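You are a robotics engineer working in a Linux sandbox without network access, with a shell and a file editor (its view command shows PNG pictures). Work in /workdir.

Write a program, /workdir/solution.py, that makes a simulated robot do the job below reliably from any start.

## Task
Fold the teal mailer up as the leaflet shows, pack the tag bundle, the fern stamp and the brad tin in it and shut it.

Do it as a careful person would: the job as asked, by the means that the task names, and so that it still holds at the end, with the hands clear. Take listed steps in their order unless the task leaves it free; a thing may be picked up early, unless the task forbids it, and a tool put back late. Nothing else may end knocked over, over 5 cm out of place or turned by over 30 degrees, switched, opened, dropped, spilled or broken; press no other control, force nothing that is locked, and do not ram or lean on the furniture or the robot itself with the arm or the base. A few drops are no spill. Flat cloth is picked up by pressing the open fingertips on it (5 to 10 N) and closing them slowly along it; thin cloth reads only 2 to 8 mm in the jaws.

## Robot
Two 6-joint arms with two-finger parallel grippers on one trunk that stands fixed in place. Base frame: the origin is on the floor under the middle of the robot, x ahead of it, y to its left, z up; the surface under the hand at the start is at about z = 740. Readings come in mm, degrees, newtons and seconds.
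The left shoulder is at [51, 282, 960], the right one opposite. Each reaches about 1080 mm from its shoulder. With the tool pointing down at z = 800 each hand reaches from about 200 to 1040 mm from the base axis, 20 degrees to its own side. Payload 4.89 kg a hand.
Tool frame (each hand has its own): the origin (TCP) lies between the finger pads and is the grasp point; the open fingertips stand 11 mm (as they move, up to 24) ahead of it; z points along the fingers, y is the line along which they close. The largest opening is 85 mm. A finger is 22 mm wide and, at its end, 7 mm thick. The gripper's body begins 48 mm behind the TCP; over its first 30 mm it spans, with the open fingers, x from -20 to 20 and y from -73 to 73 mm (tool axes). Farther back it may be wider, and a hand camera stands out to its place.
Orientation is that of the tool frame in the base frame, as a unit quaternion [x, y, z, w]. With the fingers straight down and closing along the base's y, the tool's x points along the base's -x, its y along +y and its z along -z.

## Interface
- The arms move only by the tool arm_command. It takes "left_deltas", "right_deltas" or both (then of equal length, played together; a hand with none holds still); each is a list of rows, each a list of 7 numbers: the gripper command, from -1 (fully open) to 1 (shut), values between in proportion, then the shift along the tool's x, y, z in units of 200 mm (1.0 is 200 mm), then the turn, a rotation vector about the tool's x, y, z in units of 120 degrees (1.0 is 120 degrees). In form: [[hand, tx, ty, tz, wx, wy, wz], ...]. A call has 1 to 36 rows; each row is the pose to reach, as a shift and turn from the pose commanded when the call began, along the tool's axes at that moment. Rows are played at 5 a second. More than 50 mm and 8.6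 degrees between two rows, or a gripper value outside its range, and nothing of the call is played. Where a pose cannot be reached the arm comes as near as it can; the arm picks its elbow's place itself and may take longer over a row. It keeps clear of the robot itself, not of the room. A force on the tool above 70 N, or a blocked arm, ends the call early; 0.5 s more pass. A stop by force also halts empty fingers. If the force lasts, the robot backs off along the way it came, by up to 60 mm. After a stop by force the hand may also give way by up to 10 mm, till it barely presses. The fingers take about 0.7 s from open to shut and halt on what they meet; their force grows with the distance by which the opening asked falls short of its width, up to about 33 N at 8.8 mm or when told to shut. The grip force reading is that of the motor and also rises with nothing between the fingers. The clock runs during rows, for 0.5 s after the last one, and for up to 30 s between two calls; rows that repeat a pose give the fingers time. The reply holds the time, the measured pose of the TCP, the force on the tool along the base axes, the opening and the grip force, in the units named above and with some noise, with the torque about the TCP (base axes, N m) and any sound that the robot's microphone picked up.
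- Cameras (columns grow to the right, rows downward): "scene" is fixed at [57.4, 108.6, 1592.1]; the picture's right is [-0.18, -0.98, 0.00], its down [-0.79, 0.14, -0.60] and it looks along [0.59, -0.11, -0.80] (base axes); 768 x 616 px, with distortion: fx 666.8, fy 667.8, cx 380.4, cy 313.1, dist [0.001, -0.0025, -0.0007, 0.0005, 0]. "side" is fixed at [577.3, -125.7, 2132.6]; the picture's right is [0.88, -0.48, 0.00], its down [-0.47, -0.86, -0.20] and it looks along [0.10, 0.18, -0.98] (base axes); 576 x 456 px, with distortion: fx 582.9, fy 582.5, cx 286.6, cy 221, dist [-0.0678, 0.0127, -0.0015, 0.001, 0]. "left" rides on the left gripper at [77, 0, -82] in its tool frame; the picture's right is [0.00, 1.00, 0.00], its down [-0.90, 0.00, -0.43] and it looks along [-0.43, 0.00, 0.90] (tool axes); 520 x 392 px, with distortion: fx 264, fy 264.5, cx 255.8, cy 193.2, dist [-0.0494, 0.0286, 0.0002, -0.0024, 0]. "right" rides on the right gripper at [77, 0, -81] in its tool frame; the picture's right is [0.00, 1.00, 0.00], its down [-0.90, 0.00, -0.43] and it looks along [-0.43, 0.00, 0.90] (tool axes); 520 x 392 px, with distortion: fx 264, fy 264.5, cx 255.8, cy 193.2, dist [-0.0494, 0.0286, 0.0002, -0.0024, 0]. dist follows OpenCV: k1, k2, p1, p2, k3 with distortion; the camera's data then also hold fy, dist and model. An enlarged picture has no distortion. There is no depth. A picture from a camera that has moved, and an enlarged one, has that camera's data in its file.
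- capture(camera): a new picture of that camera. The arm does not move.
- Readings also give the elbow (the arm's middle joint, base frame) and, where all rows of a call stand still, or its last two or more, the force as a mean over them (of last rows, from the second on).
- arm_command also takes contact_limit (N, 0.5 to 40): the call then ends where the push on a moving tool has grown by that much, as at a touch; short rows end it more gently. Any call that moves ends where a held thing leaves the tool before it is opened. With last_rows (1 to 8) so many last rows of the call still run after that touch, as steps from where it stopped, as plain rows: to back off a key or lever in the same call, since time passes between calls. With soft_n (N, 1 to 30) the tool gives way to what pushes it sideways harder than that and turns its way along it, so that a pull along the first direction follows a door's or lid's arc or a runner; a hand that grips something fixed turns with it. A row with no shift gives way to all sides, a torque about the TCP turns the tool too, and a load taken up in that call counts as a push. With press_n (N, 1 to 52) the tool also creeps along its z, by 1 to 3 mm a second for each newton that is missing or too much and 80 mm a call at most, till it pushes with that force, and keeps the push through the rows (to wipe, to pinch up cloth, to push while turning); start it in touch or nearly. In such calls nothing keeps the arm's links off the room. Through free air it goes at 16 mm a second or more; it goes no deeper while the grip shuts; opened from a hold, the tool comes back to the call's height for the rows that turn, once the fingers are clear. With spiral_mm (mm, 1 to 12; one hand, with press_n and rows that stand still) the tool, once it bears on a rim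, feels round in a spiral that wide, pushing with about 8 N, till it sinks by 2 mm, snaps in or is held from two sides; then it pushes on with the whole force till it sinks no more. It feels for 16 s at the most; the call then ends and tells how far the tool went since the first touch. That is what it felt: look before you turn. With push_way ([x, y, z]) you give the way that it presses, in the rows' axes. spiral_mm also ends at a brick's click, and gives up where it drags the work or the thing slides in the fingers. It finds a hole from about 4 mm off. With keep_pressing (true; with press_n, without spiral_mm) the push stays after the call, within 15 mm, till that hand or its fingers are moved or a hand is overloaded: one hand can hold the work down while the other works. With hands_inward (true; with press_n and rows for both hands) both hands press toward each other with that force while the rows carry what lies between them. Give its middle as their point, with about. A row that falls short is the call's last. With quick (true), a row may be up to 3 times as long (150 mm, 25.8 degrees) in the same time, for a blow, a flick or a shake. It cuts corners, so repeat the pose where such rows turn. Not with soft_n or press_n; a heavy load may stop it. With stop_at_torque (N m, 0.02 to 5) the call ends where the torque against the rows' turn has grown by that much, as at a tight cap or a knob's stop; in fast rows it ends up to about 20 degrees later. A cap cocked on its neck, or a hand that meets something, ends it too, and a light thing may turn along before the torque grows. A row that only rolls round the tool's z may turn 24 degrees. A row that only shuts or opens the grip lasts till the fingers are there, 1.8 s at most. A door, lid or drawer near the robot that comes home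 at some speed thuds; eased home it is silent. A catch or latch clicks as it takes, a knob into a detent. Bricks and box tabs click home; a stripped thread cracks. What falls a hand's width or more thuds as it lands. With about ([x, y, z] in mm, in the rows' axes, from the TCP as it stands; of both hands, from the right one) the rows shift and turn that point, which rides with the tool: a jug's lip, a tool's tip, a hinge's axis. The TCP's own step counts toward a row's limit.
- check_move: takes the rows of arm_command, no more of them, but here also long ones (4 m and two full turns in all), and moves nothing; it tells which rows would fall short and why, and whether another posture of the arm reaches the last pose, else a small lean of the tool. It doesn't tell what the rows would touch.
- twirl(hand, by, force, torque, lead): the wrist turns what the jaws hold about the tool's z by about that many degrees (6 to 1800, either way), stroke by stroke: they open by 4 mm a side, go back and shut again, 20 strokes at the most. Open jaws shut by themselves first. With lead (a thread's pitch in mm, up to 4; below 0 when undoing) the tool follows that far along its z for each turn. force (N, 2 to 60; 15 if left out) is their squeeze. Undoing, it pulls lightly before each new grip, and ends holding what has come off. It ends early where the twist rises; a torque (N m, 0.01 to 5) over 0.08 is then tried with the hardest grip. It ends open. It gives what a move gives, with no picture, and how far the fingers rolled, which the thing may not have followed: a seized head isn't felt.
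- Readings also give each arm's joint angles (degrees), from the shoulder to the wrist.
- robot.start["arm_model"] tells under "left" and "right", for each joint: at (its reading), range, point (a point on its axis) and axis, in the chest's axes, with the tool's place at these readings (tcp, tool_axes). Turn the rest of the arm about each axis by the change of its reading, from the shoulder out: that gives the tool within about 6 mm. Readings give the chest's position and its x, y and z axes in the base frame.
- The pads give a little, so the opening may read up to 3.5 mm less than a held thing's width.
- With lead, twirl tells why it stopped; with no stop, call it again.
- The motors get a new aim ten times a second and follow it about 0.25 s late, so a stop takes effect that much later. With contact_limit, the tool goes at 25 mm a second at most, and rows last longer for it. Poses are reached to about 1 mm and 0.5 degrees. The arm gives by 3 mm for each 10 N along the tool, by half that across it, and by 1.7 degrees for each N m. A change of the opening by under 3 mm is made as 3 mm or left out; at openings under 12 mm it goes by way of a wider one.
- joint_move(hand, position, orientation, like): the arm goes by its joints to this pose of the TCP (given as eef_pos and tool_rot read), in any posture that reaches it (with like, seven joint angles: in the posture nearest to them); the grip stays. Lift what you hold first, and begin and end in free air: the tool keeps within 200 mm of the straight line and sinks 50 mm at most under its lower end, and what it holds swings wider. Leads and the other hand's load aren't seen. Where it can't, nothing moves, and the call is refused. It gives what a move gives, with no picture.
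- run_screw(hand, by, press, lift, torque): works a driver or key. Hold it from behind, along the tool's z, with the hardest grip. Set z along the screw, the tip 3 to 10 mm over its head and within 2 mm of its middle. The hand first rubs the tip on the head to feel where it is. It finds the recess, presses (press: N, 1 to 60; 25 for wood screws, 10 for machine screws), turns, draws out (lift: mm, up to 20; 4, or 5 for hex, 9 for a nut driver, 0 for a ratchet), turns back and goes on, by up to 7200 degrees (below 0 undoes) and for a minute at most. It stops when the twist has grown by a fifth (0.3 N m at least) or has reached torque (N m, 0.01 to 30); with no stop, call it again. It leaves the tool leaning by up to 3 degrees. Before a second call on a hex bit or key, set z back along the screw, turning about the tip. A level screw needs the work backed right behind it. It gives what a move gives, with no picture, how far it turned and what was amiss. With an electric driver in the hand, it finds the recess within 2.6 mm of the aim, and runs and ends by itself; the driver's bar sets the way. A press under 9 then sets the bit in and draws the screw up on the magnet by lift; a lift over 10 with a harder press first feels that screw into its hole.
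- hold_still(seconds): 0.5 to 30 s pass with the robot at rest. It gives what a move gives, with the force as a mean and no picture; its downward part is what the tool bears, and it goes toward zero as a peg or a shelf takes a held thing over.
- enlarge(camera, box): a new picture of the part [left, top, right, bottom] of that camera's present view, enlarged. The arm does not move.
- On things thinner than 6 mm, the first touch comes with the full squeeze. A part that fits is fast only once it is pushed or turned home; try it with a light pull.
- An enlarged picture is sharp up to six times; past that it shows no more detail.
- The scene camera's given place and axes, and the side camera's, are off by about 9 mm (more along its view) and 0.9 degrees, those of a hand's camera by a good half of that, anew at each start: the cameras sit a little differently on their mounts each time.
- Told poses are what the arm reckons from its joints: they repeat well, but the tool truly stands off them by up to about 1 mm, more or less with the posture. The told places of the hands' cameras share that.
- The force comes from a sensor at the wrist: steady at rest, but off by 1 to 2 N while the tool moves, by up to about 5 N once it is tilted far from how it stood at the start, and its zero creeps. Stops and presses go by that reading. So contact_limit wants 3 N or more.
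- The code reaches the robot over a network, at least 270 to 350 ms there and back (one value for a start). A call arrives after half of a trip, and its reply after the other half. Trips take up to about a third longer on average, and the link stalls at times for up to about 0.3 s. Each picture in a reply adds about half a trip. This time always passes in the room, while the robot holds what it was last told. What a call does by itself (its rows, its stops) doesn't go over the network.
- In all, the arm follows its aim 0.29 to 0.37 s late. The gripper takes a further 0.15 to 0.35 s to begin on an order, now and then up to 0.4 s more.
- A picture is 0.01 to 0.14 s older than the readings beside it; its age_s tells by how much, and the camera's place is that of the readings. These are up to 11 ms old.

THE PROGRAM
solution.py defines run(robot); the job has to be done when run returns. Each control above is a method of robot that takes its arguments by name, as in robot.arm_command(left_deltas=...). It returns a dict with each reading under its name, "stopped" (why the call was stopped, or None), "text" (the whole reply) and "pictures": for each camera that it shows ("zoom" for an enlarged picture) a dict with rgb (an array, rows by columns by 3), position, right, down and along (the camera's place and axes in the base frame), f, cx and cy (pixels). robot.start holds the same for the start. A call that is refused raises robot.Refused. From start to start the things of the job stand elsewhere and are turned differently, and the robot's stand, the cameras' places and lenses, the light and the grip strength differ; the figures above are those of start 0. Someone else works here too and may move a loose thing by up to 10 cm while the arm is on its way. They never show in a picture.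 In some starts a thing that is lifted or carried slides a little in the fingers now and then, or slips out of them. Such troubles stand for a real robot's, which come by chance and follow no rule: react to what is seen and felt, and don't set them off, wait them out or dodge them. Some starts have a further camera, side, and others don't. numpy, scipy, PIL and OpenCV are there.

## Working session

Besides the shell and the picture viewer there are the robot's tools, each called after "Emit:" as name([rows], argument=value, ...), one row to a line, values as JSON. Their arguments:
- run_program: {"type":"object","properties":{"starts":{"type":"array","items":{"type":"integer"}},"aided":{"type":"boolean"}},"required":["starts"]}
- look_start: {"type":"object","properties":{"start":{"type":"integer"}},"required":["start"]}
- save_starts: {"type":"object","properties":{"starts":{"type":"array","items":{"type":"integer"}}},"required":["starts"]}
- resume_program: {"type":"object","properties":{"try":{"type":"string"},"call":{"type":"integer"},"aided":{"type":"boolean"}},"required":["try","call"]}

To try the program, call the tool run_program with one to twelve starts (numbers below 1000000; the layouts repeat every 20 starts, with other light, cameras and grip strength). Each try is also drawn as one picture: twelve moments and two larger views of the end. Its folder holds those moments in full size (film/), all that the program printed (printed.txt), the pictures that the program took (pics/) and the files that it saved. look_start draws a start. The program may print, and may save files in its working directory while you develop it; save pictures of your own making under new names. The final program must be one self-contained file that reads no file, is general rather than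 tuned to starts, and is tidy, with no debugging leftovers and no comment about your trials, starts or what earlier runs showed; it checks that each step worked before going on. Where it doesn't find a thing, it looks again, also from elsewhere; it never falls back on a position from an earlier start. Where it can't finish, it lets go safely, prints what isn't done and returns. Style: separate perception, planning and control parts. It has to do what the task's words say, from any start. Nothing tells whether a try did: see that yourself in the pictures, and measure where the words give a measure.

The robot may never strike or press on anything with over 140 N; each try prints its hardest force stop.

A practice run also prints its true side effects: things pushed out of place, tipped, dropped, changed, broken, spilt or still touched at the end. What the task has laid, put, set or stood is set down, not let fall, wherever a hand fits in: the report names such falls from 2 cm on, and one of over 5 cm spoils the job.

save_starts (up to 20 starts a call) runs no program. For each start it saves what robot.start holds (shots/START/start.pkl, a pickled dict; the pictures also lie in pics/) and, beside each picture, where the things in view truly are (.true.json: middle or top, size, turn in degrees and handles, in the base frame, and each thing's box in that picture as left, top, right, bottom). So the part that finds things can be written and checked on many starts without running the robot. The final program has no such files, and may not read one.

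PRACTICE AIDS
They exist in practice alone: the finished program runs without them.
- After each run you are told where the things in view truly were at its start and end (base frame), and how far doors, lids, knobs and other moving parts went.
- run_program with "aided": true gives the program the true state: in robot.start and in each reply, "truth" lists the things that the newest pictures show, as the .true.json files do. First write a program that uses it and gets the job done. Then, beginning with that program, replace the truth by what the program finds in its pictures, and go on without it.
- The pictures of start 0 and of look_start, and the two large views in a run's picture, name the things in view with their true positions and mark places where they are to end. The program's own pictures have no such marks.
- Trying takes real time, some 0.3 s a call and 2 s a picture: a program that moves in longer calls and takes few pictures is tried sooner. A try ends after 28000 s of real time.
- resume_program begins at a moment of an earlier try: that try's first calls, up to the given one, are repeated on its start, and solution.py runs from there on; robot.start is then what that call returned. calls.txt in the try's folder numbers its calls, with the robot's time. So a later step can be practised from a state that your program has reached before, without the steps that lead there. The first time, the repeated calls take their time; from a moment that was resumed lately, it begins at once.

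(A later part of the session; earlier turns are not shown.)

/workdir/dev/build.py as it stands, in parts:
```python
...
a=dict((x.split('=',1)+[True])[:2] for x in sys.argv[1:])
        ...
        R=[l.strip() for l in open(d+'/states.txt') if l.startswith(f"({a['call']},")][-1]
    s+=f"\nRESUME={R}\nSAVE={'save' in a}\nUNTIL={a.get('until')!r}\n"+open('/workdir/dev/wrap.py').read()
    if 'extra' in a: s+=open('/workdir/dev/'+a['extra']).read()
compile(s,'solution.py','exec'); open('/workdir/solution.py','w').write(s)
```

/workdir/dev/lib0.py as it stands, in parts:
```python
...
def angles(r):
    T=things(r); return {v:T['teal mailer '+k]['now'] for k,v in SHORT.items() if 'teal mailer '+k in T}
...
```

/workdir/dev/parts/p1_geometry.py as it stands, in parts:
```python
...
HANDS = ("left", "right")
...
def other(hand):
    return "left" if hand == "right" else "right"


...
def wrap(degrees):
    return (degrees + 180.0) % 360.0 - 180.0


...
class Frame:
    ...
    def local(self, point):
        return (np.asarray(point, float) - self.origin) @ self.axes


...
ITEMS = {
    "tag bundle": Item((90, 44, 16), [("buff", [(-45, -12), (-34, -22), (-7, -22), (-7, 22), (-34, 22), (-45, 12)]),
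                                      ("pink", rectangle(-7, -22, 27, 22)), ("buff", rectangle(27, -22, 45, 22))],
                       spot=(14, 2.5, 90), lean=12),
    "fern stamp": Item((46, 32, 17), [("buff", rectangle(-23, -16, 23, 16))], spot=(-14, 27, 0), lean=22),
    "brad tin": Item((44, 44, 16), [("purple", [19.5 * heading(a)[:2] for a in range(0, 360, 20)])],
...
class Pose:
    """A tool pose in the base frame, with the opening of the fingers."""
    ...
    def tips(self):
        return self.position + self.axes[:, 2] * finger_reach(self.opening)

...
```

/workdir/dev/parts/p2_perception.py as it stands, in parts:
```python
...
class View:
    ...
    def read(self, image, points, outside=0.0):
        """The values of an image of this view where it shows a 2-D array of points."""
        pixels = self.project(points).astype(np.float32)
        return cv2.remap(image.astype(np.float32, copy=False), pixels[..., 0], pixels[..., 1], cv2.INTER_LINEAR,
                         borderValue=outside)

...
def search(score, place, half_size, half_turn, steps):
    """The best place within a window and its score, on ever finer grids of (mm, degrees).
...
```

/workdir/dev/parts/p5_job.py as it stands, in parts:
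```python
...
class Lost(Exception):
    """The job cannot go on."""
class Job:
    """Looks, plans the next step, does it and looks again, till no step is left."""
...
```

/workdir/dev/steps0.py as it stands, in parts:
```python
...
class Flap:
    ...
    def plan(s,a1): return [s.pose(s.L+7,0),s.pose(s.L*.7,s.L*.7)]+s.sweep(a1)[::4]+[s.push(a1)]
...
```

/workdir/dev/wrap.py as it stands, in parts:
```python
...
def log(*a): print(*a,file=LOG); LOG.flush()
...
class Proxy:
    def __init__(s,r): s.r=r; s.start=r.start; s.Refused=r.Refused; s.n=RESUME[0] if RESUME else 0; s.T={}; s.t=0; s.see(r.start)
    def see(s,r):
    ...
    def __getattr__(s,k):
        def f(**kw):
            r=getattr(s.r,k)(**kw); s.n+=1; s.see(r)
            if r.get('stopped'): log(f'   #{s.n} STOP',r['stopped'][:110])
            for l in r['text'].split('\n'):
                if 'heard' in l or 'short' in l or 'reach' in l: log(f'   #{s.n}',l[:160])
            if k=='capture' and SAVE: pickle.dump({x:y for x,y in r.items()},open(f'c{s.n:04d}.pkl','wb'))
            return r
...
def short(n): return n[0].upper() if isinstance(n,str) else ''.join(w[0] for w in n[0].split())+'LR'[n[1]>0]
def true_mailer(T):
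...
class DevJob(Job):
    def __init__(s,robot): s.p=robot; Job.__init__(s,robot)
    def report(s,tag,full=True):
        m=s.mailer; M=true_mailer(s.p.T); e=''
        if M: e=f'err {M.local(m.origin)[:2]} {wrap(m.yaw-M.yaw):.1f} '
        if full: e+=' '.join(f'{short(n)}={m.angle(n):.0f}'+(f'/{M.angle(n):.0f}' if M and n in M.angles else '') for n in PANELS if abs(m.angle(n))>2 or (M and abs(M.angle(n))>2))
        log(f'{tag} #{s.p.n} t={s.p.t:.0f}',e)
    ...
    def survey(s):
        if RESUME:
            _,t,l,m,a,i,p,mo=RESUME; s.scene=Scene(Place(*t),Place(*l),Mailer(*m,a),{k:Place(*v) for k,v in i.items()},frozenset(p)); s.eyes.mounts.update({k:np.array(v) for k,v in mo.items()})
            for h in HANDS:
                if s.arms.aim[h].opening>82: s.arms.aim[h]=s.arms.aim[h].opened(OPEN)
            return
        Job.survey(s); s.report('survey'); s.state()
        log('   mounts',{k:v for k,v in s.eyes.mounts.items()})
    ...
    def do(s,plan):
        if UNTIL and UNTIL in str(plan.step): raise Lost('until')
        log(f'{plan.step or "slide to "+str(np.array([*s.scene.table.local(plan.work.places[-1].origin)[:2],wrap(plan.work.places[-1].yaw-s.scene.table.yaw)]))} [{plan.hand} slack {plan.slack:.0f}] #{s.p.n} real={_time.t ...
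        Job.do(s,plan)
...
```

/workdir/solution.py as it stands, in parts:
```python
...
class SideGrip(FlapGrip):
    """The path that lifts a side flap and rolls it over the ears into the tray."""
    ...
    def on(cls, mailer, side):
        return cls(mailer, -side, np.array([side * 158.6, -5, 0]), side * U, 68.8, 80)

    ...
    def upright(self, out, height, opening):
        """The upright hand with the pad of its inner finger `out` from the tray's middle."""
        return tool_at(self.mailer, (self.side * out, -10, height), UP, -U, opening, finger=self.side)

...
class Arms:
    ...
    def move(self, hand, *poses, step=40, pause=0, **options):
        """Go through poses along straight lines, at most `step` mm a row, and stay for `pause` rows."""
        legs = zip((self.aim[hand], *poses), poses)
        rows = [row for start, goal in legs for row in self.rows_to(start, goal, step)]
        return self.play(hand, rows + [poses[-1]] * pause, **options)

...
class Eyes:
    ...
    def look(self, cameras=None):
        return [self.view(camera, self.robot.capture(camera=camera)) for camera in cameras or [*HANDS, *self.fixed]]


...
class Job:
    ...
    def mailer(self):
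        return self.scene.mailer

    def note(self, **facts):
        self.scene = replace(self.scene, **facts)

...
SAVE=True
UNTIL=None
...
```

```bash
cd /workdir; cat dev/steps1.py; cat dev/e21.py; grep -n "def st\|def see" -A8 dev/lib0.py dev/steps0.py | head -50; ls runs/033_start13; cat runs/033_start13/log.txt | cut -c1-230 | head -70
```

```text
def back_up(b,X,h,su):
    for gam,al,out,t0,t1 in ((25,28,12,0,53),(46,16,18,21,75),(60,7,27,32,87)):
        P=lambda th,w,back=0:backpose(X,su,th,gam,al,out,w,back)
        pick(b,h,[[P(t,0) for t in (t0,t1)]])
        if t0==0: travel(b,h,P(0,35,60),X)
        else: b.go(**{h:[P(t0,35,12)]})
        b.go(**{h:[P(t0,35)]}); b.go(**{h:[P(t0,0)]*4}); st(b,X,f'pinch {b.last[h+"_opening"]}')
        b.go(**{h:[P(t,0) for t in np.linspace(t0,t1,12)]}); st(b,X,' up')
        if t1<87:
            tr=21 if t0==0 else 32
            b.go(**{h:[P(t,0) for t in np.linspace(t1,tr,7)]}); b.go(**{h:[P(tr,35)]*4+[P(tr,35,12)]}); st(b,X,' free')
    press(b,h,20); st(b,X,' pressed')
def rollpose(X,su,u,z,w,l=0,v=-10):
    """inner fingertip's pad corner at (u,z); the hand leans l outward; camera to the front"""
    zz=lean(l,0 if su>0 else 180)
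    for s in (1,-1):
        if frame(zz,[s,0,0])[1,0]<0: break
    return X.tip([su*u,v,z],zz,[s,0,0],w,(0,-s*su*w/2,tipz(w)))
def edge_lift(b,h,F,push=8,top=42,soft=90):
    L=F.L; X=F.X
    b.go(**{h:[F.pose(L+6,7)]*3}); f0=F.force(b.force(h))
    z=-3.
    b.go(**{h:[F.pose(L+6,1),F.pose(L+6,z),F.pose(L+6,z)]}); 
    zt=F.where(b.meas(h))[1]; f=F.force(b.force(h))-f0
    z+=(f[1]-4.5)/2.5
    r=L-push/4
    b.go(**{h:[F.pose(L+6,z),F.pose(L+4,z),F.pose(L+1,z),F.pose(L-1,z),F.pose(r,z),F.pose(r,z),F.pose(r,zt-.5),F.pose(r,zt-.5)]})
    tr=f'zt={zt:.1f}'
    for i in range(4):
        f=F.force(b.force(h))-f0; tr+=f' in{r:.1f}{f}'
        if f[0]>push-1.5: break
        r-=min(3,(push-f[0])/2.5); b.go(**{h:[F.pose(r,z),F.pose(r,z),F.pose(r,zt-.5),F.pose(r,zt-.5)]})
    t0=0; ok=True
    for a in (4,9,16,24,33,42):
        if a>top: break
        t=np.radians(a)
        b.go(**{h:[F.pose(r*np.cos(x),zt+r*np.sin(x)) for x in np.linspace(t0,t,3)]}); t0=t
        f=F.force(b.force(h))-f0; fr=f[0]*np.cos(t)+f[1]*np.sin(t)
        tr+=f' {a}:{r:.1f}{f}'
        if f[0]<1.0: ok=a>(24 if L>60 else 33); break
        if a<soft: r-=np.clip((push-fr)/3,-1,2)
    log(tr); st(b,X,'lifted')
    hh=r*np.sin(t0); b.go(**{h:[F.pose(L+10,hh),F.pose(L+12,6,25,30)]})
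    return ok
def crease(b,h,F,a1,dwell=0,push=8):
    travel(b,h,F.pose(F.L+6,12),F.X)
    edge_lift(b,h,F,push,33 if F.L>60 else 42)
    st(b,F.X,' rest')
    b.go(**{h:F.sweep(a1)}); st(b,F.X,' over')
    if dwell: b.last=b.r.hold_still(seconds=dwell); b.n+=1; st(b,F.X,' dwelt')
    b.go(**{h:[F.push(a) for a in np.arange(a1,65,-8)]+[F.pose(F.L*.6+8,F.L+15,25,30)]}); st(b,F.X,' free')
def drag(b,h,X,Y,u=0,v=60,n=12):
    P=lambda B,z:holdpose(B,u,v,90,0,sg,z,80)
    sg=1; s1=score(h,[P(X,3),P(Y,3)]); sg=-1; s2=score(h,[P(X,3),P(Y,3)]); sg=1 if s1>s2 else -1
    travel(b,h,P(X,7),X); b.go(**{h:[P(X,1.5)]*3}); st(b,X,'touch')
    b.go(**{h:[P(X,-1)]*3}); st(b,X,'touch')
    b.go(**{h:[P(Y,-1)]*2},mm=6,deg=2); st(b,Y,'dragged'); release(b,h)
def snd(b): return [l for l in b.last['text'].split('\n') if not l.startswith(('left_','right_','time','chest'))]
def roll(b,X,h,su):
    P=lambda u,z,w=85:rollpose(X,su,u,z,w)
    c=b.cmd[h]; b.go(**{h:[c.moved(X.vec([25*su,0,0])),c.moved(X.vec([25*su,0,60]))]})
    b.go(**{h:[P(235,110),P(225,72)]}); see(b,h); st(b,X,'start')
    for u,z,w in ((167,92,85),(132,108,85),(92,108,85),(69,100,85),(57,85,85),(49,72,85),(45,58,85),(45,54,50),(47,44,46),(55,30,38),(62,16,31),(66,16,26),(83,16,0)):
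        b.go(**{h:[P(u,z,w)]*(2 if w else 4)},mm=8)
        if z in(108,72,54) : see(b,h)
        st(b,X,f'{u},{z},{w} o={b.last[h+"_opening"]}')
    log(snd(b))
def seat(b,X,h,su):
    P=lambda u,z,w=85:rollpose(X,su,u,z,w)
    b.go(**{h:[P(70,16,30)]*3+[P(70,85,30),P(83,85,0),P(83,85,0),P(83,76,0)]}); st(b,X,'above')
    for z in (70,68,66,64):
        b.go(**{h:[P(83,z,0)]*2}); st(b,X,f'seat {z}'); log(snd(b))
    b.go(**{h:[P(83,85,0)]}); st(b,X,'free')
def seat(b,X,h,su):
    P=lambda u,z,w=85:rollpose(X,su,u,z,w)
    b.go(**{h:[P(70,16,30)]*3+[P(70,85,30),P(83,85,0),P(83,85,0),P(83,76,0)]}); st(b,X,'above')
    for z in (69,66):
        b.go(**{h:[P(83,z,0)]*2}); st(b,X,f'seat {z}')
    b.go(**{h:[P(83,85,0)]}); st(b,X,'free')
def side_up(b,h,F,top=80):
    X=F.X; travel(b,h,F.pose(F.L+6,10),X); see(b,h)
    edge_lift(b,h,F,4.5,42,12)
    st(b,X,' rest')
    b.go(**{h:[F.raise_(x) for x in np.linspace(6,top,20)]}); st(b,X,f' raise')
    b.go(**{h:[F.raise_(x) for x in np.linspace(top,25,9)]}); st(b,X,' free')
def run(robot):
    b=Bot(robot,{'right':0,'left':0}); X=Box((581.8,137),-46.8)
    P=lambda u,z,w=85:rollpose(X,1,u,z,w)
    b.go(right=[P(83,85,0),P(70,85,30),P(70,85,30),P(70,85,30),P(70,22,30)]); b.go(right=[P(84.7,22,0)]*4); st(b,X,'anchor')
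    c=b.cmd['left']; b.go(left=[c.but(g=25)]*4); b.cmd['left']=c=b.meas('left').but(g=25); b.go(left=[c.moved(-c.R[:,2]*90)]); st(b,X,'left off')
    side_up(b,'left',camfront([Side(X,-1,-5,s) for s in (1,-1)]))
    roll(b,X,'left',-1); seat(b,X,'left',-1)
    park(b,'left'); b.go(right=[P(70,22,30)]*3+[P(70,100,30)]); park(b,'right'); see(b,'side'); st(b,X,'end')
    b.shot('scene','c')
dev/lib0.py:82:def state(b,X,tag):
dev/lib0.py-83-    r=b.last; T=things(r); m=T.get('teal mailer')
dev/lib0.py-84-    ms='' if m is None else f"box {X.B.T@(np.array(m['centre'])-X.c)} yaw {m['yaw']-X.yaw:.0f} tilt {m['tilt']}"
dev/lib0.py-85-    snd=[l for l in r['text'].split('\n') if 'sound' in l or 'hear' in l or 'click' in l or 'short' in l]
dev/lib0.py-86-    log(f"{tag} t={r['time_s']} L{X.loc(b.meas('left'))} F{X.B.T@b.force('left')} R{X.loc(b.meas('right'))} F{X.B.T@b.force('right')} {ms}",' '.join(f'{k}={v:.0f}' for k,v in angles(r).items() if abs(v)>0.5),*snd)
dev/lib0.py-87-def lean(deg,az):
dev/lib0.py-88-    """tool z for a hand whose body leans deg from upright toward azimuth az (box frame)"""
dev/lib0.py-89-    a=np.radians(az); d=np.radians(deg); return -np.array([np.sin(d)*np.cos(a),np.sin(d)*np.sin(a),np.cos(d)])
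dev/lib0.py-90-def tipz(w):
--
dev/steps0.py:58:def st(b,X,tag):
dev/steps0.py-59-    r=b.last; m=things(r).get('teal mailer')
dev/steps0.py-60-    ms='' if m is None else f"box {X.B.T@(np.array(m['centre'])-X.c)} {m['yaw']-X.yaw:.0f} {m['tilt']}"
dev/steps0.py-61-    snd=[l for l in r['text'].split('\n') if 'sound' in l or 'hear' in l or 'click' in l or 'short' in l]
dev/steps0.py-62-    log(f"{tag} #{b.n} t={r['time_s']} L{X.B.T@b.force('left')} R{X.B.T@b.force('right')} {ms}",' '.join(f'{k}={v:.0f}' for k,v in angles(r).items() if abs(v)>0.5),*snd)
dev/steps0.py-63-def edge_lift(b,h,F,push=8,top=42,soft=90):
dev/steps0.py-64-    L=F.L; X=F.X
dev/steps0.py-65-    b.go(**{h:[F.pose(L+7,6)]*2}); f0=F.force(b.force(h))
dev/steps0.py-66-    z=-3.
--
dev/steps0.py:150:def see(b,cam,name=None): b.shot(cam,name); b.n+=1
dev/steps0.py-151-def finebox(b):
dev/steps0.py-152-    """box pose from several truth entries"""
dev/steps0.py-153-    see(b,'side'); T=things(b.last); A=[];B=[]
dev/steps0.py-154-    ref={'teal mailer':(0,0),'teal mailer front wall':(0,-51.5),'teal mailer back wall':(0,51.5),'teal mailer left outer wall':(-88.2,0),'teal mailer right outer wall':(88.2,0)}
dev/steps0.py-155-    for k,p in ref.items():
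dev/steps0.py-156-        if k in T: A.append(p); B.append(T[k].get('pivot',T[k]['centre'])[:2])
dev/steps0.py-157-    ax=[np.degrees(np.arctan2(T[k]['axis'][1],T[k]['axis'][0]))+d for k,d in (('teal mailer back wall',0),('teal mailer front wall',180),('teal mailer left outer wall',-90),('teal mailer right outer wall',90)) if k in T]
dev/steps0.py-158-    y0=T['teal mailer']['yaw'] if 'teal mailer' in T else ax[0]
c.pkl
c.png
calls.txt
film
film.png
log.txt
pics
printed.txt
solution.py
anchor #2 t=447.1 L[-2.4  0.6 19.1] R[ 0.9 -0.3  1.4] box [0.1 0.1 2. ] -0 0 F=88 B=90 eLF=89 eRF=90 eLB=91 oL=1 oR=90 tR=88 iR=92
left off #4 t=455.2 L[ 1.   0.8 -0.5] R[0.2 0.2 1.8] box [-0.5 -0.6  2. ] -0 0 F=88 B=90 eLF=87 eRF=90 eLB=89 oR=90 tR=88 iR=92 wR=-1
zt=-0.7 in67.7[ 8.  12.8] 4:67.7[6.  2.2] 9:68.2[ 4.8 -1.1] 16:68.2[ 6.2 -0.5] 24:68.2[6.2 0.3] 33:68.2[7.9 2. ] 42:68.2[10.4  4.9]
lifted #16 t=475.4 L[-10.4   1.2   5.9] R[ 7.1 -0.5  1.3] box [3.  0.2 2. ] -0 0 F=89 eLF=87 eRF=90 eLB=89 oR=90 tL=14 tR=88 iL=22 iR=92 wR=-1
 rest #17 t=477.1 L[0.4 0.2 4. ] R[-0.2 -0.4  1.7] box [-0.5 -0.6  2. ] -0 0 F=89 B=90 eRF=90 oR=90 tR=88 iL=6 iR=92 wR=-1
 raise #18 t=482.1 L[-0.2  0.8  1.9] R[0.5 0.7 1.4] box [0.1 0.1 2. ] -0 0 F=89 B=90 eRF=90 oR=90 tL=7 tR=88 iL=14 iR=92 wR=-1
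 free #19 t=484.9 L[-0.1  0.1  1.7] R[ 0.  -0.4  2.3] box [-0.5 -0.6  2. ] -0 0 F=89 B=90 eRF=90 oL=34 oR=90 tL=1 tR=88 iL=7 iR=92 wR=-1
start #22 t=488.5 L[0.1 1.3 1.1] R[-0.3 -0.8  2.4] box [-0.5 -0.6  2. ] -0 0 F=89 B=90 eRF=90 oL=31 oR=90 tL=-1 tR=88 iL=6 iR=92 wR=-1
167,92,85 o=85.3 #23 t=491.8 L[-2.4  0.5  2.5] R[ 0.8 -0.   1.5] box [0.1 0.1 2. ] -0 0 F=89 B=90 eRF=90 oL=54 oR=90 tL=6 tR=88 iL=14 iR=92 wR=-1
132,108,85 o=85.3 #25 t=494.0 L[-0.2  0.4  0.1] R[ 0.5 -0.2  1.7] box [0.1 0.1 2. ] -0 0 F=89 B=90 eRF=90 oL=70 oR=90 tL=5 tR=88 iL=12 iR=92 wR=-1
92,108,85 o=85.3 #27 t=496.7 L[-0.7  1.2  0.5] R[ 0.9 -0.3  1.7] box [0.1 0.1 2. ] -0 0 F=89 eLF=90 eRF=90 oL=90 oR=90 tL=5 tR=88 iL=12 iR=92 wR=-1
69,100,85 o=85.3 #28 t=499.2 L[-2.5  1.5  1. ] R[ 2.4 -0.5  1.4] box [0.1 0.1 2. ] -0 0 eLF=90 eRF=90 eLB=90 eRB=90 oL=90 oR=90 tL=24 tR=88 iL=20 iR=92
57,85,85 o=86.1 #29 t=501.0 L[-1.1  0.4  2.9] R[ 0.6 -0.7  1.5] box [-0.5 -0.6  2. ] -0 0 eLF=90 eRF=90 eLB=90 eRB=90 oL=90 oR=90 tL=52 tR=88 iL=21 iR=92
49,72,85 o=86.1 #31 t=502.6 L[-1.2  0.9  2.7] R[1.2 0.8 0.8] box [0.1 0.1 2. ] -0 0 eLF=90 eRF=90 eLB=90 eRB=90 oL=90 oR=90 tL=74 tR=88 iL=20 iR=92
45,58,85 o=85.6 #32 t=504.6 L[-0.4  1.   2.4] R[ 0.6 -0.2  1.4] box [0.1 0.1 2. ] -0 0 eLF=90 eRF=90 eLB=90 eRB=90 oL=90 oR=90 tL=97 tR=88 iL=17 iR=92
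45,54,50 o=50.5 #34 t=506.4 L[-0.8  1.   1.2] R[-0.4  0.3  1.3] box [-0.5 -0.6  2. ] -0 0 eLF=90 eRF=90 eLB=90 eRB=90 oL=90 oR=90 tL=98 tR=88 iL=21 iR=92
47,44,46 o=46.4 #35 t=508.5 L[1.2 1.4 2.5] R[-0.8 -0.7  1.5] box [-0.5 -0.6  2. ] -0 0 F=89 eLF=90 eRF=90 eLB=90 eRB=90 oL=90 oR=90 tL=99 tR=88 iL=31 iR=92
55,30,38 o=38.9 #36 t=510.0 L[1.1 0.3 1.8] R[-1.2 -0.2  1.4] box [-0.5 -0.6  2. ] -0 0 F=89 eLF=90 eRF=90 eLB=90 eRB=90 oL=90 oR=90 tL=99 tR=88 iL=49 iR=92
62,16,31 o=31.3 #37 t=511.6 L[2.5 1.5 3. ] R[-2.  -0.8  1.4] box [-0.5 -0.6  2. ] -0 0 F=89 eLF=90 eRF=90 eLB=90 eRB=90 oL=90 oR=90 tL=99 tR=88 iL=62 iR=92
66,16,26 o=27.5 #38 t=513.0 L[3.  0.3 2.5] R[-3.8 -0.4  1.7] box [-1.3  0.1  2. ] -0 0 F=89 eLF=89 eRF=89 eLB=89 eRB=89 oL=89 oR=90 tL=94 tR=88 iL=68 iR=92
83,16,0 o=9.2 #39 t=515.3 L[-1.9  3.3  4.6] R[ 1.7 -0.9  0.6] box [ 0.9 -0.5  2. ] -0 0 F=89 eLF=90 eRF=90 eLB=90 eRB=90 oL=90 oR=90 tL=70 tR=88 iL=110 iR=92
["left joints allow a turn about the tool's z of: [230.0, -120.0]"]
above #40 t=517.9 L[0.5 0.9 2.3] R[-0.5 -1.1  3.9] box [-0.5 -0.6  1. ] -0 0 eLF=89 eRF=90 eLB=90 eRB=90 oL=90 oR=90 tL=82 tR=88 iL=97 iR=92 heard: click
seat 69 #41 t=519.3 L[-1.2 -0.8 16.6] R[-0.3 -0.5  0.9] box [-0.5 -0.6  1. ] -0 0 eLF=90 eRF=90 eLB=90 eRB=90 oL=90 oR=90 tL=95 tR=88 iL=85 iR=92
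seat 66 #42 t=520.6 L[-1.9  0.4 22.9] R[-0.1 -0.1  0.8] box [-0.5 -0.6  2. ] -0 0 eLF=90 eRF=90 eLB=90 eRB=90 oL=90 oR=90 tL=95 tR=88 iL=85 iR=92
free #43 t=521.8 L[0.2 1.6 0.6] R[-0.6 -0.2  1. ] box [-0.5 -0.6  1. ] -0 0 eLF=89 eRF=90 eLB=89 eRB=90 oL=90 oR=90 tL=95 tR=88 iL=85 iR=92
end #49 t=536.7 L[-0.2  1.2 -0.4] R[-0.3 -0.2  0.9] box [-0.5 -0.6  1. ] -0 0 F=89 B=90 eLF=89 eLB=90 oL=90 tL=95 iL=85
```

```bash
cd /workdir; python3 - <<'E'
import re
s=open('dev/wrap.py').read()
s=s.replace("""            if k=='capture' and SAVE""","""            if VERBOSE and k!='capture' and s.job and s.job.mailer and re.search(VERBOSE,s.job.doing):
                m=s.job.mailer; h=[x for x in HANDS if x+'_deltas' in kw]; M=true_mailer(s.T); t=''
                for x in h:
                    P=Pose(np.array(r[x+'_eef_pos']),Rotation.from_quat(r[x+'_tool_rot']).as_matrix(),min(85,r[x+'_opening']))
                    t+=f"{x[0]} {m.local(P.tips())} o{r[x+'_opening']:.1f} F{np.array(r[x+'_contact_force'])@m.axes} oF{np.array(r[other(x)+'_contact_force'])@m.axes}"
                if M:
                    t+=f' box{m.local(M.origin)[:2]}{wrap(M.yaw-m.yaw):.1f} '+' '.join(f'{short(n)}={a:.0f}' for n,a in M.angles.items() if abs(a-s.last.get(n,0))>1.5)
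                    s.last.update({n:a for n,a in M.angles.items() if abs(a-s.last.get(n,0))>1.5})
                    for it in ITEMS:
                        if it in s.job.doing and it in s.T: t+=f" {m.local(s.T[it]['centre'])} {wrap(s.T[it]['yaw']-m.yaw):.0f} {s.T[it]['tilt']}"
                log(f'      .{s.n}',t)
            if k=='capture' and SAVE""")
s=s.replace("s.T={}; s.t=0;","s.T={}; s.t=0; s.job=None; s.last={};")
s=s.replace("def __init__(s,robot): s.p=robot; Job.__init__(s,robot)","def __init__(s,robot): s.p=robot; s.doing=''; s.count=0; Job.__init__(s,robot); robot.job=s")
s=s.replace("        if UNTIL and UNTIL in str(plan.step): raise Lost('until')\n","        s.doing=str(plan.step or 'slide'); s.count+=1\n        if (UNTIL and re.search(UNTIL,s.doing)) or s.count>STEPS: raise Lost('until')\n")
open('dev/wrap.py','w').write(s)
s=open('dev/build.py').read()
s=s.replace("""UNTIL={a.get('until')!r}\\n\"""","""UNTIL={a.get('until')!r}\\nVERBOSE={a.get('v')!r}\\nSTEPS={a.get('steps',99)}\\n\"""")
open('dev/build.py','w').write(s)
E
cat dev/build.py dev/last.sh; python3 dev/build.py run=043 call=233 save v=. steps=1
```

```text
#!/usr/bin/env python3
"""build.py [final] [run=NNN call=N] [save] [until=text]"""
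import sys,glob
a=dict((x.split('=',1)+[True])[:2] for x in sys.argv[1:])
s=''.join(open(f).read().rstrip('\n')+'\n\n\n' for f in sorted(glob.glob('/workdir/dev/parts/p*.py'))).rstrip('\n')+'\n'
if 'final' not in a:
    R=None
    if 'run' in a:
        d=glob.glob(f"/workdir/runs/{a['run']}_*")[0]
        R=[l.strip() for l in open(d+'/states.txt') if l.startswith(f"({a['call']},")][-1]
    s+=f"\nRESUME={R}\nSAVE={'save' in a}\nUNTIL={a.get('until')!r}\nVERBOSE={a.get('v')!r}\nSTEPS={a.get('steps',99)}\n"+open('/workdir/dev/wrap.py').read()
    if 'extra' in a: s+=open('/workdir/dev/'+a['extra']).read()
compile(s,'solution.py','exec'); open('/workdir/solution.py','w').write(s)
#!/bin/bash
cd /workdir; R=$(ls -d runs/* | tail -1); echo $R; cat $R/log.txt; tail -8 $R/printed.txt
```

Emit:
resume_program(try="043_start13", call=233, aided=true)

```text
start 13: the program ran to its end; ended at 900 s after 80 calls; force stops 0; side effects: none; picture: runs/044_start13/film.png
truly, at the start (base frame, mm): teal mailer middle [580.0, 102.0, 741.0], turned -42.0 degrees; tag bundle middle [836.0, -73.0, 748.0], turned -153.0 degrees; teal mailer inside top [583.0, 105.0, 743.0], turned -42.0 degrees; fern stamp middle [654.0, -94.0, 748.0], turned 26.0 degrees; brad tin middle [746.0, -175.0, 748.0], turned 73.0 degrees; teal mailer left outer wall middle [489.0, 183.0, 741.0], turned to -0.0 degrees (shut 90.0, open 0.0); teal mailer left back ear middle [556.0, 236.0, 741.0], turned to 0.0 degrees (shut 90.0, open 0.0); teal mailer left wall top middle [462.0, 208.0, 741.0], turned to -0.0 degrees (shut 90.0, open 0.0); teal mailer back wall middle [637.0, 165.0, 741.0], turned to -0.0 degrees (shut 90.0, open 0.0); teal mailer left front ear middle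 [444.0, 112.0, 741.0], turned to -0.0 degrees (shut 90.0, open 0.0); teal mailer left inner wall middle [435.0, 232.0, 741.0], turned to -0.0 degrees (shut 90.0, open 0.0); teal mailer right front ear middle [604.0, -32.0, 741.0], turned to -0.0 degrees (shut 90.0, open 0.0); teal mailer front wall middle [524.0, 39.0, 741.0], turned to 0.0 degrees (shut 90.0, open 0.0); teal mailer left lid wing middle [617.0, 295.0, 741.0], turned to 0.0 degrees (shut 90.0, open 0.0); teal mailer right inner wall middle [725.0, -28.0, 741.0], turned to -0.0 degrees (shut 90.0, open 0.0); teal mailer lid middle [693.0, 227.0, 741.0], turned to -0.0 degrees (shut 90.0, open 0.0)
truly, at the end (base frame, mm): teal mailer middle [540.0, 215.0, 741.0], turned -34.0 degrees; tag bundle middle [836.0, -73.0, 748.0], turned -153.0 degrees; teal mailer inside top [542.0, 218.0, 743.0], turned -34.0 degrees; fern stamp middle [654.0, -94.0, 748.0], turned 26.0 degrees; brad tin middle [746.0, -175.0, 748.0], turned 73.0 degrees; teal mailer right inner wall middle [621.0, 160.0, 811.0], turned to 63.8 degrees (shut 90.0, open 0.0); teal mailer right wall top middle [647.0, 143.0, 797.0], turned to 46.1 degrees (shut 90.0, open 0.0); teal mailer right lid wing middle [698.0, 269.0, 824.0], turned to 0.1 degrees (shut 90.0, open 0.0); teal mailer left lid wing middle [530.0, 383.0, 824.0], turned to 0.1 degrees (shut 90.0, open 0.0); teal mailer right front ear middle [592.0, 140.0, 776.0], turned to 87.8 degrees (shut 90.0, open 0.0); teal mailer left front ear middle [450.0, 236.0, 776.0], turned to 87.1 degrees (shut 90.0, open 0.0); teal mailer tuck flap middle [646.0, 373.0, 881.0], turned to -0.0 degrees (shut 90.0, open 0.0); teal mailer right back ear middle [645.0, 214.0, 780.0], turned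 to 83.4 degrees (shut 90.0, open 0.0); teal mailer right outer wall middle [630.0, 154.0, 768.0], turned to 51.1 degrees (shut 90.0, open 0.0); teal mailer left back ear middle [501.0, 311.0, 780.0], turned to 88.8 degrees (shut 90.0, open 0.0); teal mailer lid middle [614.0, 326.0, 825.0], turned to 0.1 degrees (shut 90.0, open 0.0)
truly, parts that move: teal mailer left outer wall turns from 90 (shut) to 0 (open) degrees: -0 at the start, -0 to 0.4 on the way, 0 at the end; teal mailer left back ear turns from 90 (shut) to 0 (open) degrees: 0 at the start, 0 to 168.4 on the way, 88.8 at the end; teal mailer left wall top turns from 90 (shut) to 0 (open) degrees: -0 at the start, -0 to -0 on the way, 0 at the end; teal mailer back wall turns from 90 (shut) to 0 (open) degrees: -0 at the start, -0.3 to 90 on the way, 45.2 at the end; teal mailer left front ear turns from 90 (shut) to 0 (open) degrees: -0 at the start, -20.4 to 146.1 on the way, 87.1 at the end; teal mailer left inner wall turns from 90 (shut) to 0 (open) degrees: -0 at the start, -0 to -0 on the way, -0 at the end; teal mailer right front ear turns from 90 (shut) to 0 (open) degrees: -0 at the start, -20.4 to 148.5 on the way, 87.8 at the end; teal mailer front wall turns from 90 (shut) to 0 (open) degrees: 0 at the start, 0 to 143.8 on the way, 82.7 at the end
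ENDED Lost('until')
```

```bash
cd /workdir; dev/last.sh | cut -c1-200
```

```text
runs/044_start13
raise the back wall and roll a side wall in [left slack 28] #233 real=0
      .234 l [-87.5 110.5 125.4] o34.8 F[-0.4  1.3  0.6] oF[ 0.3 -2.3 -0.3] box[0.3 0.5]0.0 F=82 feL=87 beL=89 feR=88 beR=89
      .235 l [-85.6 114.1  86.5] o34.8 F[-0.1  1.4  1.1] oF[ 0. -2.  0.] box[0.3 0.5]0.0 
      .236 r [134.6  -0.5  96.8] o60.5 F[ 0.9 -0.6  0.4] oF[-0.1  1.2  1. ] box[0.3 0.5]0.0 
   aim moved=0.4 ov=0.96 #239 t=743 err [-0.3 -0.5] -0.2 
      .240 r [135.3  -0.7  11.9] o60.5 F[ 0.9 -0.8  0.9] oF[0.1 1.1 1.4] box[0.3 0.5]0.2 
      .241 r [135.3   0.3   6. ] o62.9 F[-3.7 -4.2 27.4] oF[-0.4  0.6  1.4] box[0.3 0.5]0.2 
   aim moved=0.6 ov=0.95 #244 t=749 err [-0.1 -0.2] -0.2 
      .245 l [-85.6  79.1  15.5] o34.8 F[-0.4  1.3  1.3] oF[-3.7 -3.8 27.5] box[0.3 0.3]0.2 
      .246 l [-84.7  79.   14.3] o3.2 F[2.2 0.  1.5] oF[-3.7 -3.7 27.4] box[0.3 0.3]0.2 
      .247 l [-84.9  58.1  32. ] o3.2 F[ 3.1  2.4 -1.8] oF[-3.7 -3.3 27.7] box[0.  0.4]0.2 B=52
      .248 l [-85.1  72.2  24. ] o3.2 F[ 2.2 -1.7  0.6] oF[-3.  -4.3 27.7] box[0.2 0. ]0.5 B=20
      .249 l [-85.5  73.3  24.8] o34.8 F[-0.2  0.9  0.7] oF[-3.  -3.8 27.3] box[0.1 0.2]0.5 
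      .250 l [-85.9  73.8  37.3] o34.8 F[0.2 1.  0.5] oF[-2.9 -3.4 27. ] box[0.1 0.2]0.5 
      .251 l [-85.3  59.7  26.5] o34.8 F[-0.2  1.3  1.2] oF[-3.3 -4.1 27.2] box[0.2 0. ]0.5 
      .252 l [-84.9  59.1  25.3] o2.7 F[ 2.7 -0.3  0.9] oF[-3.2 -3.8 27.3] box[0.2 0. ]0.5 
      .253 l [-84.6  37.9  22.5] o3.2 F[ 3.2  1.7 -2.3] oF[-2.7 -3.  27.3] box[0.7 0.8]0.2 B=74
      .254 l [-84.8  54.8  26.4] o2.7 F[ 2.2 -0.   1.1] oF[-2.3 -4.  27.2] box[0.1 0.2]0.5 B=31
      .255 l [-85.9  55.7  28. ] o34.8 F[0.3 0.2 0.3] oF[-2.1 -3.8 27.2] box[0.1 0.2]0.5 
      .256 l [-84.9  59.1  38.4] o34.8 F[-0.5  0.6  0.5] oF[-2.4 -3.8 27.2] box[0.3 0.3]0.5 
      .257 l [-85.5  43.7  30.3] o34.8 F[-0.2  1.7  1.2] oF[-2.2 -4.2 27.7] box[0.3 0.3]0.5 
      .258 l [-85.1  43.   29.1] o3.2 F[0.8 1.7 1. ] oF[-2.  -3.6 26.9] box[0.3 0.3]0.5 
      .259 l [-84.3  25.2  10.8] o2.7 F[1.2 2.9 0.4] oF[-2.  -2.8 26.7] box[0.7 0.8]0.2 B=86
      .260 l [-84.3  24.9  10.1] o2.7 F[-0.7 -1.9 19.6] oF[-1.7 -3.1 26.5] box[0.7 0.8]0.2 
   #261 STOP stopped in row 4 (right hand): the held thing left the tool; the commanded pose is now the measured one
      .261 r [135.2  -1.   56.7] o60.5 F[ 0.9 -1.4 -0.3] oF[-1.  -2.7 20.5] box[0.7 0.8]0.2 
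      .262 r [134.6  -0.2  95.6] o60.5 F[ 0.5 -1.3 -0.1] oF[-1.4 -2.2 20.3] box[0.9 0.9]0.2 B=87
      .263 r [191.   -4.6 102.5] o85.3 F[ 0.2 -0.8  0.6] oF[-0.7 -1.8 19.5] box[0.9 0.9]0.2 
   aim moved=3.1 ov=0.97 #266 t=798 err [-0.1  1.2] -0.6 F=86/82 B=88/87 feL=88/87 beL=88/90 feR=89/88 beR=89/89
      .267 r [191.3  -5.4   9. ] o85.3 F[ 0.5 -0.6  1.3] oF[-1.1 -1.4 19.3] box[ 0.1 -1.2]0.6 
      .268 r [192.1  -4.7   2. ] o85.6 F[ 0.5 -0.7  5.4] oF[-0.7 -1.5 19.2] box[ 0.1 -1.2]0.6 
      .269 r [187.2  -5.6   2.3] o85.6 F[ 6.2 -1.7  2.4] oF[-0.9 -1.1 18.9] box[ 0.  -1.1]0.6 
      .270 r [186.9  -5.1   6.4] o85.3 F[ 6.6 -0.9  0.6] oF[-1.2 -1.1 19.4] box[ 0.  -1.1]0.6 
      .271 r [186.5  -5.4  11.6] o85.3 F[ 5.5 -1.5  0.7] oF[-1.4 -0.7 19.1] box[ 0.  -1.1]0.6 oR=2 tR=3 iR=2
      .272 r [185.   -5.8  20.4] o85.3 F[ 5.9 -1.5  1.1] oF[-1.3 -1.  19. ] box[ 0.  -1.1]0.6 tR=6 iR=6
      .273 r [181.8  -5.7  29.8] o85.6 F[ 6.2 -0.9  1.4] oF[-1.5 -0.6 19.2] box[ 0.  -1.1]0.6 tR=10 iR=10
      .274 r [176.5  -5.8  39.4] o85.3 F[ 6.  -1.3  2.2] oF[-1.7 -0.5 19.1] box[-0.2 -0.7]0.6 tR=16 iR=16
      .275 r [169.8  -5.9  48.5] o85.6 F[ 5.7 -1.7  2.5] oF[-1.6 -0.2 18.7] box[-0.4 -0.8]0.6 oR=-0 tR=19 iR=23
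      .276 r [194.5  -5.2  48.2] o85.3 F[ 0.4 -0.9  0.9] oF[-2.6  0.3 19.2] box[-0.5 -0.7]0.6 tR=4 iR=6
      .277 r [226.1  -5.   12.3] o30.5 F[ 0.9 -1.1  0. ] oF[-3.7  0.5 20.3] box[-0.5 -0.7]0.6 
      .278 r [ 61.5  -5.2 125.9] o30.5 F[ 1.7 -1.1  0.5] oF[-2.1  0.6 18.9] box[-0.3 -1. ]0.2 B=89 beL=90 tR=14 iR=16
      .279 r [188.2  -5.5  64.6] o30.5 F[ 0.6 -1.5  0. ] oF[-2.   0.8 18.9] box[-0.4 -1.6]-0.3 oR=34 tR=6 iR=7
      .280 r [277.5 -10.3 109.6] o85.3 F[ 0.  -0.2  0.7] oF[-1.5  0.8 18.4] box[-0.4 -1.6]-0.3 
   aim moved=5.2 ov=0.97 #283 t=829 err [-2.8  0.2] -0.6 F=86/82 B=88/89 feL=88/88 beL=88/91 feR=89/88 beR=89/89 oR=29/34 tR=0/4 iR=8/6
      .284 r [268.  -10.8  71.1] o85.3 F[ 0.6 -0.2  1.5] oF[ 0.2 -0.5 20.2] box[ 2.8 -0.2]0.6 
      .285 r [211.  -10.   92.3] o86.1 F[ 2.5 -1.   3.4] oF[ 0.3 -0.3 20. ] box[ 3.  -0.1]0.6 tR=22 iR=41
      .286 r [175.5 -10.7 107.6] o85.3 F[ 1.3 -0.5  0.6] oF[-0.  -0.1 20.1] box[ 3.  -0.1]0.6 oR=61 tR=11 iR=25
      .287 r [135.7 -10.8 107.6] o85.3 F[ 1.3 -0.2  1.2] oF[ 0.3 -0.5 19.9] box[ 2.8 -0.2]0.6 oR=81
      .288 r [112.5 -10.   99.9] o85.3 F[ 1.3 -0.8  2.1] oF[ 0.4 -0.4 20.2] box[ 2.8 -0.2]0.6 feR=90 oR=90 tR=15 iR=31
      .289 r [100.3 -10.2  85.2] o85.3 F[ 1.4 -0.1  3.1] oF[ 0.2 -0.1 20.2] box[ 2.8 -0.2]0.6 tR=26 iR=46
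      .290 r [ 92.6 -10.5  72.4] o85.6 F[1.7 0.1 2.9] oF[ 0.1 -0.3 19.9] box[ 2.8 -0.2]0.6 tR=43
      .291 r [88.5 -9.8 58.3] o85.6 F[ 1.2 -0.3  3.3] oF[ 0.3 -0.2 19.7] box[ 2.8 -0.2]0.6 tR=63
      .292 r [ 70.9 -10.4  54.2] o50.5 F[ 1.1 -0.7  1.9] oF[ 0.4 -0.3 19.7] box[ 2.8 -0.2]0.6 tR=72 iR=41
      .293 r [ 70.5 -10.7  44.4] o46.4 F[0.1 0.3 2.8] oF[ 0.2 -0.3 19.9] box[ 2.8 -0.2]0.6 tR=81 iR=44
      .294 r [ 74.3 -10.2  30.2] o38.9 F[-0.5 -1.4  2.4] oF[ 0.5 -0.4 20.2] box[ 3.  -0.1]0.6 tR=85 iR=59
      .295 r [ 78.2 -10.2  16.6] o30.8 F[0.5 0.7 2.7] oF[ 0.2  0.1 19.8] box[ 3.  -0.1]0.6 tR=87 iR=71
      .296 r [ 80.1 -10.2  16.1] o26.7 F[ 0.6 -1.6  1.8] oF[ 0.4  0.1 19.7] box[ 3.  -0.1]0.6 iR=75
      .297 r [ 87.4 -10.6  16.9] o9.7 F[ 7.5 -3.   3.6] oF[-1.   0.9 20.2] box[ 2.3 -0.1]0.6 tR=70 iR=110
      .298 r [85.6 -9.7 15.9] o30.0 F[ 0.3 -0.8  0.8] oF[-1.2  0.1 20.3] box[ 2.3 -0.1]0.6 
      .299 r [ 85.5 -10.   85.2] o30.0 F[-0.2 -0.4  0.2] oF[-1.4  0.4 20.2] box[ 2.3 -0.1]0.6 
      .300 r [ 83.3 -10.7  75.8] o0.0 F[ 0.4 -0.4  1.6] oF[-0.7  0.3 20.7] box[ 2.3 -0.1]0.6 
      .301 r [ 84.3 -10.1  71.7] o0.0 F[ 1.4 -1.2  6.6] oF[-0.8  0.6 20.4] box[ 2.3 -0.1]0.6 
      .302 r [ 84.3 -10.1  71.6] o0.0 F[-0.3 -2.8 12.2] oF[-0.3  0.5 19.8] box[2.4 0. ]0.6 
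      .303 r [83.7 -9.9 84.6] o0.0 F[ 0.6 -0.3  0.3] oF[-0.5  0.2 19.4] box[2.4 0. ]0.6 
      .304 l [-81.4  22.9   6.5] o30.0 F[ 1.4  2.  13.4] oF[ 0.6 -0.2  0.3] box[ 2.3 -0.1]0.6 B=45 beL=89 feR=88 beR=83 oR=51 tR=46 iR=64
      .305 l [-83.2   2.5  89.3] o28.1 F[ 1.1  1.2 -0.8] oF[ 0.3 -0.1  0.2] box[ 2.3 -0.5]0.6 
      .306 r [ 83.6 -10.2 174.5] o0.0 F[ 0.5 -0.   0.8] oF[ 1.4  0.7 -0.9] box[ 2.2 -0.6]0.6 
      .307 l [-111.6   -3.1  285.3] o84.8 F[0.6 0.7 0.4] oF[ 0.4 -0.6  0.9] box[ 2.2 -0.6]0.6 
      .308 l [-144.9  -22.9  347.8] o84.8 F[0.3 0.3 0.2] oF[ 0.4 -0.3  0.7] box[ 2.2 -0.6]0.6 
      .309 r [115.5 -16.1 309.4] o85.3 F[ 1.2 -1.9 -0.4] oF[0.4 0.8 0.6] box[ 2.2 -0.6]0.6 
      .310 r [122.  -22.3 347.4] o85.3 F[ 0.7 -1.8 -0.6] oF[0.4 0.5 0.9] box[ 2.2 -0.6]0.6 
  inspect ov=0.94 #313 t=898 err [-0.7 -1.5] -0.2 F=86/83 B=45/45 feL=88/87 beL=88/89 feR=89/88 beR=89/83 oR=52/51 tR=90/46 iR=90/64
ENDED Lost('until')

ENDED Lost('until')
```

```bash
cd /workdir; grep -l click runs/*/log.txt; for r in $(grep -l click runs/*/log.txt); do echo $r; grep -B4 -A3 click $r | cut -c1-200 | sed -e 's/F=[0-9]* //; s/e[LR][FB]=[0-9]* //g'; done | head -60; sed -n 87,100p dev/lib0.py
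```

```text
runs/032_start13/log.txt
runs/033_start13/log.txt
runs/032_start13/log.txt
right joints allow a turn about the tool's z of: [180.0, -160.0]
chest position: [-0.1, -0.1, 959.9]
chest axes: [[1.0, 0.0, 0.0004], [0.0, 1.0, 0.0002], [-0.0004, -0.0002, 1.0]]
above #2 t=438.4 L[-3.7  0.2 19.9] R[-0.1  0.4  1. ] box [-0.3 -0.4  2. ] -0 0 B=90 eLoL=1 oR=90 tR=77 iR=102 wR=-1
seat 70 #3 t=439.8 L[-3.1  0.6 19.5] R[-0.3 -0.6  4.9] box [-0.3 -0.4  1. ] -0 0 B=90 eLoL=1 oR=90 tR=82 iR=97 wR=-1 heard: click
["right joints allow a turn about the tool's z of: [180.0, -160.0]", 'heard: click']
seat 68 #4 t=441.2 L[-2.9  0.9 19. ] R[-2.1 -2.2  8.4] box [-0.3 -0.4  1. ] -0 0 B=90 eLoL=1 oR=90 tR=82 iR=97 wR=-1
["right joints allow a turn about the tool's z of: [180.0, -160.0]"]
seat 66 #5 t=442.5 L[-2.5  0.8 18.6] R[-2.  -3.  10.1] box [0.3 0.4 1. ] -0 0 B=90 eLoL=1 oR=90 tR=87 iR=92 wR=-1
runs/033_start13/log.txt
62,16,31 o=31.3 #37 t=511.6 L[2.5 1.5 3. ] R[-2.  -0.8  1.4] box [-0.5 -0.6  2. ] -0 0 oL=90 oR=90 tL=99 tR=88 iL=62 iR=92
66,16,26 o=27.5 #38 t=513.0 L[3.  0.3 2.5] R[-3.8 -0.4  1.7] box [-1.3  0.1  2. ] -0 0 oL=89 oR=90 tL=94 tR=88 iL=68 iR=92
83,16,0 o=9.2 #39 t=515.3 L[-1.9  3.3  4.6] R[ 1.7 -0.9  0.6] box [ 0.9 -0.5  2. ] -0 0 oL=90 oR=90 tL=70 tR=88 iL=110 iR=92
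["left joints allow a turn about the tool's z of: [230.0, -120.0]"]
above #40 t=517.9 L[0.5 0.9 2.3] R[-0.5 -1.1  3.9] box [-0.5 -0.6  1. ] -0 0 eLoL=90 oR=90 tL=82 tR=88 iL=97 iR=92 heard: click
seat 69 #41 t=519.3 L[-1.2 -0.8 16.6] R[-0.3 -0.5  0.9] box [-0.5 -0.6  1. ] -0 0 eLoL=90 oR=90 tL=95 tR=88 iL=85 iR=92
seat 66 #42 t=520.6 L[-1.9  0.4 22.9] R[-0.1 -0.1  0.8] box [-0.5 -0.6  2. ] -0 0 eLoL=90 oR=90 tL=95 tR=88 iL=85 iR=92
free #43 t=521.8 L[0.2 1.6 0.6] R[-0.6 -0.2  1. ] box [-0.5 -0.6  1. ] -0 0 eLoL=90 oR=90 tL=95 tR=88 iL=85 iR=92
def lean(deg,az):
    """tool z for a hand whose body leans deg from upright toward azimuth az (box frame)"""
    a=np.radians(az); d=np.radians(deg); return -np.array([np.sin(d)*np.cos(a),np.sin(d)*np.sin(a),np.cos(d)])
def tipz(w):
    """how far the fingertips stand ahead of the TCP at opening w"""
    return 24.0-(57.2-np.sqrt(57.2**2-((w-10.0)/2)**2))*13.0/14.0
```

```bash
cd /workdir; head -3 runs/044_start13/calls.txt; tail -2 runs/044_start13/calls.txt
cat > dev/x1.py <<'E'
def begin(robot,doing='x'):
    global T0
    T0=_time.time(); job=DevJob(Proxy(robot)); job.survey(); job.doing=doing
    return job
def usetruth(job):
    job.eyes.look(); M=true_mailer(job.p.T); job.note(mailer=replace(M,angles={**job.mailer.angles,**M.angles}))
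E
cat dev/x1.py >> dev/wrap.py
cat > dev/x1.py <<'E'
def run(robot):
    job=begin(robot); arms=job.arms; usetruth(job); job.report('truth')
    side=SideGrip.on(job.mailer,1); h='right'
    arms.move(h,side.upright(83,85,0),pause=3)
    for z in (76,69,66,63,60,57,85):
        arms.move(h,side.upright(83,z,0),pause=1)
    job.eyes.look()
E
sed -i "s/if l.startswith(f\"({a\['call'\]},\")\]\[-1\]/if l.startswith(f\"({a['call']},\")][-1]\n        if 'at' in a: R='('+a['at']+R[R.index(','):]/" dev/build.py; python3 dev/build.py run=043 call=233 at=299 save v=. extra=x1.py; grep RESUME= solution.py | cut -c1-100
```

```text
1 2.9 s arm_command
2 6.4 s arm_command
3 6.8 s capture
312 898.9 s capture
313 899.4 s capture
RESUME=(299, (753.44, 122.53, -45.5), (931.44, 36.53, -44.5), (539.49, 214.57, -33.2), {('back ear',
```

Emit:
resume_program(try="044_start13", call=299, aided=true)

```text
start 13: the program ran to its end; ended at 874 s after 12 calls; force stops 0; side effects: swap box is still touched; swap box left back ear is still touched; swap box left side is still touched; swap box left front ear is still touched; picture: runs/045_start13/film.png
truly, at the start (base frame, mm): teal mailer middle [580.0, 102.0, 741.0], turned -42.0 degrees; tag bundle middle [836.0, -73.0, 748.0], turned -153.0 degrees; teal mailer inside top [583.0, 105.0, 743.0], turned -42.0 degrees; fern stamp middle [654.0, -94.0, 748.0], turned 26.0 degrees; brad tin middle [746.0, -175.0, 748.0], turned 73.0 degrees; teal mailer left outer wall middle [489.0, 183.0, 741.0], turned to -0.0 degrees (shut 90.0, open 0.0); teal mailer left back ear middle [556.0, 236.0, 741.0], turned to 0.0 degrees (shut 90.0, open 0.0); teal mailer left wall top middle [462.0, 208.0, 741.0], turned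 to -0.0 degrees (shut 90.0, open 0.0); teal mailer back wall middle [637.0, 165.0, 741.0], turned to -0.0 degrees (shut 90.0, open 0.0); teal mailer left front ear middle [444.0, 112.0, 741.0], turned to -0.0 degrees (shut 90.0, open 0.0); teal mailer left inner wall middle [435.0, 232.0, 741.0], turned to -0.0 degrees (shut 90.0, open 0.0); teal mailer right front ear middle [604.0, -32.0, 741.0], turned to -0.0 degrees (shut 90.0, open 0.0); teal mailer front wall middle [524.0, 39.0, 741.0], turned to 0.0 degrees (shut 90.0, open 0.0); teal mailer left lid wing middle [617.0, 295.0, 741.0], turned to 0.0 degrees (shut 90.0, open 0.0); teal mailer right inner wall middle [725.0, -28.0, 741.0], turned to -0.0 degrees (shut 90.0, open 0.0); teal mailer lid middle [693.0, 227.0, 741.0], turned to -0.0 degrees (shut 90.0, open 0.0)
truly, at the end (base frame, mm): teal mailer middle [540.0, 215.0, 742.0], turned -34.0 degrees; tag bundle middle [836.0, -73.0, 748.0], turned -153.0 degrees; teal mailer inside top [543.0, 219.0, 743.0], turned -34.0 degrees; fern stamp middle [654.0, -94.0, 748.0], turned 26.0 degrees; brad tin middle [746.0, -175.0, 748.0], turned 73.0 degrees; teal mailer left back ear middle [486.0, 287.0, 774.0], turned to 90.5 degrees (shut 90.0, open 0.0); teal mailer right wall top middle [611.0, 168.0, 810.0], turned to 69.4 degrees (shut 90.0, open 0.0); teal mailer left front ear middle [451.0, 236.0, 776.0], turned to 88.4 degrees (shut 90.0, open 0.0); teal mailer left outer wall middle [439.0, 283.0, 742.0], turned to 0.4 degrees (shut 90.0, open 0.0); teal mailer right lid wing middle [653.0, 202.0, 858.0], turned to 0.1 degrees (shut 90.0, open 0.0); teal mailer right inner wall middle [608.0, 170.0, 778.0], turned to 109.1 degrees (shut 90.0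, open 0.0); teal mailer right outer wall middle [614.0, 166.0, 775.0], turned to 89.9 degrees (shut 90.0, open 0.0); teal mailer right front ear middle [593.0, 141.0, 776.0], turned to 89.5 degrees (shut 90.0, open 0.0); teal mailer left wall top middle [408.0, 304.0, 742.0], turned to -0.0 degrees (shut 90.0, open 0.0); teal mailer back wall middle [569.0, 258.0, 775.0], turned to 90.0 degrees (shut 90.0, open 0.0); teal mailer left lid wing middle [485.0, 315.0, 858.0], turned to 0.1 degrees (shut 90.0, open 0.0)
truly, parts that move: teal mailer left outer wall turns from 90 (shut) to 0 (open) degrees: -0 at the start, -0 to 0.4 on the way, 0.4 at the end; teal mailer left back ear turns from 90 (shut) to 0 (open) degrees: 0 at the start, 0 to 90.6 on the way, 90.5 at the end; teal mailer left wall top turns from 90 (shut) to 0 (open) degrees: -0 at the start, -0 to -0 on the way, -0 at the end; teal mailer back wall turns from 90 (shut) to 0 (open) degrees: -0 at the start, -0.1 to 90 on the way, 90 at the end; teal mailer left front ear turns from 90 (shut) to 0 (open) degrees: -0 at the start, -0 to 88.4 on the way, 88.4 at the end; teal mailer left inner wall turns from 90 (shut) to 0 (open) degrees: -0 at the start, -0 to -0 on the way, -0 at the end; teal mailer right front ear turns from 90 (shut) to 0 (open) degrees: -0 at the start, -0 to 90.1 on the way, 89.5 at the end; teal mailer front wall turns from 90 (shut) to 0 (open) degrees: 0 at the start, 0 to 82.7 on the way, 82.7 at the end
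```

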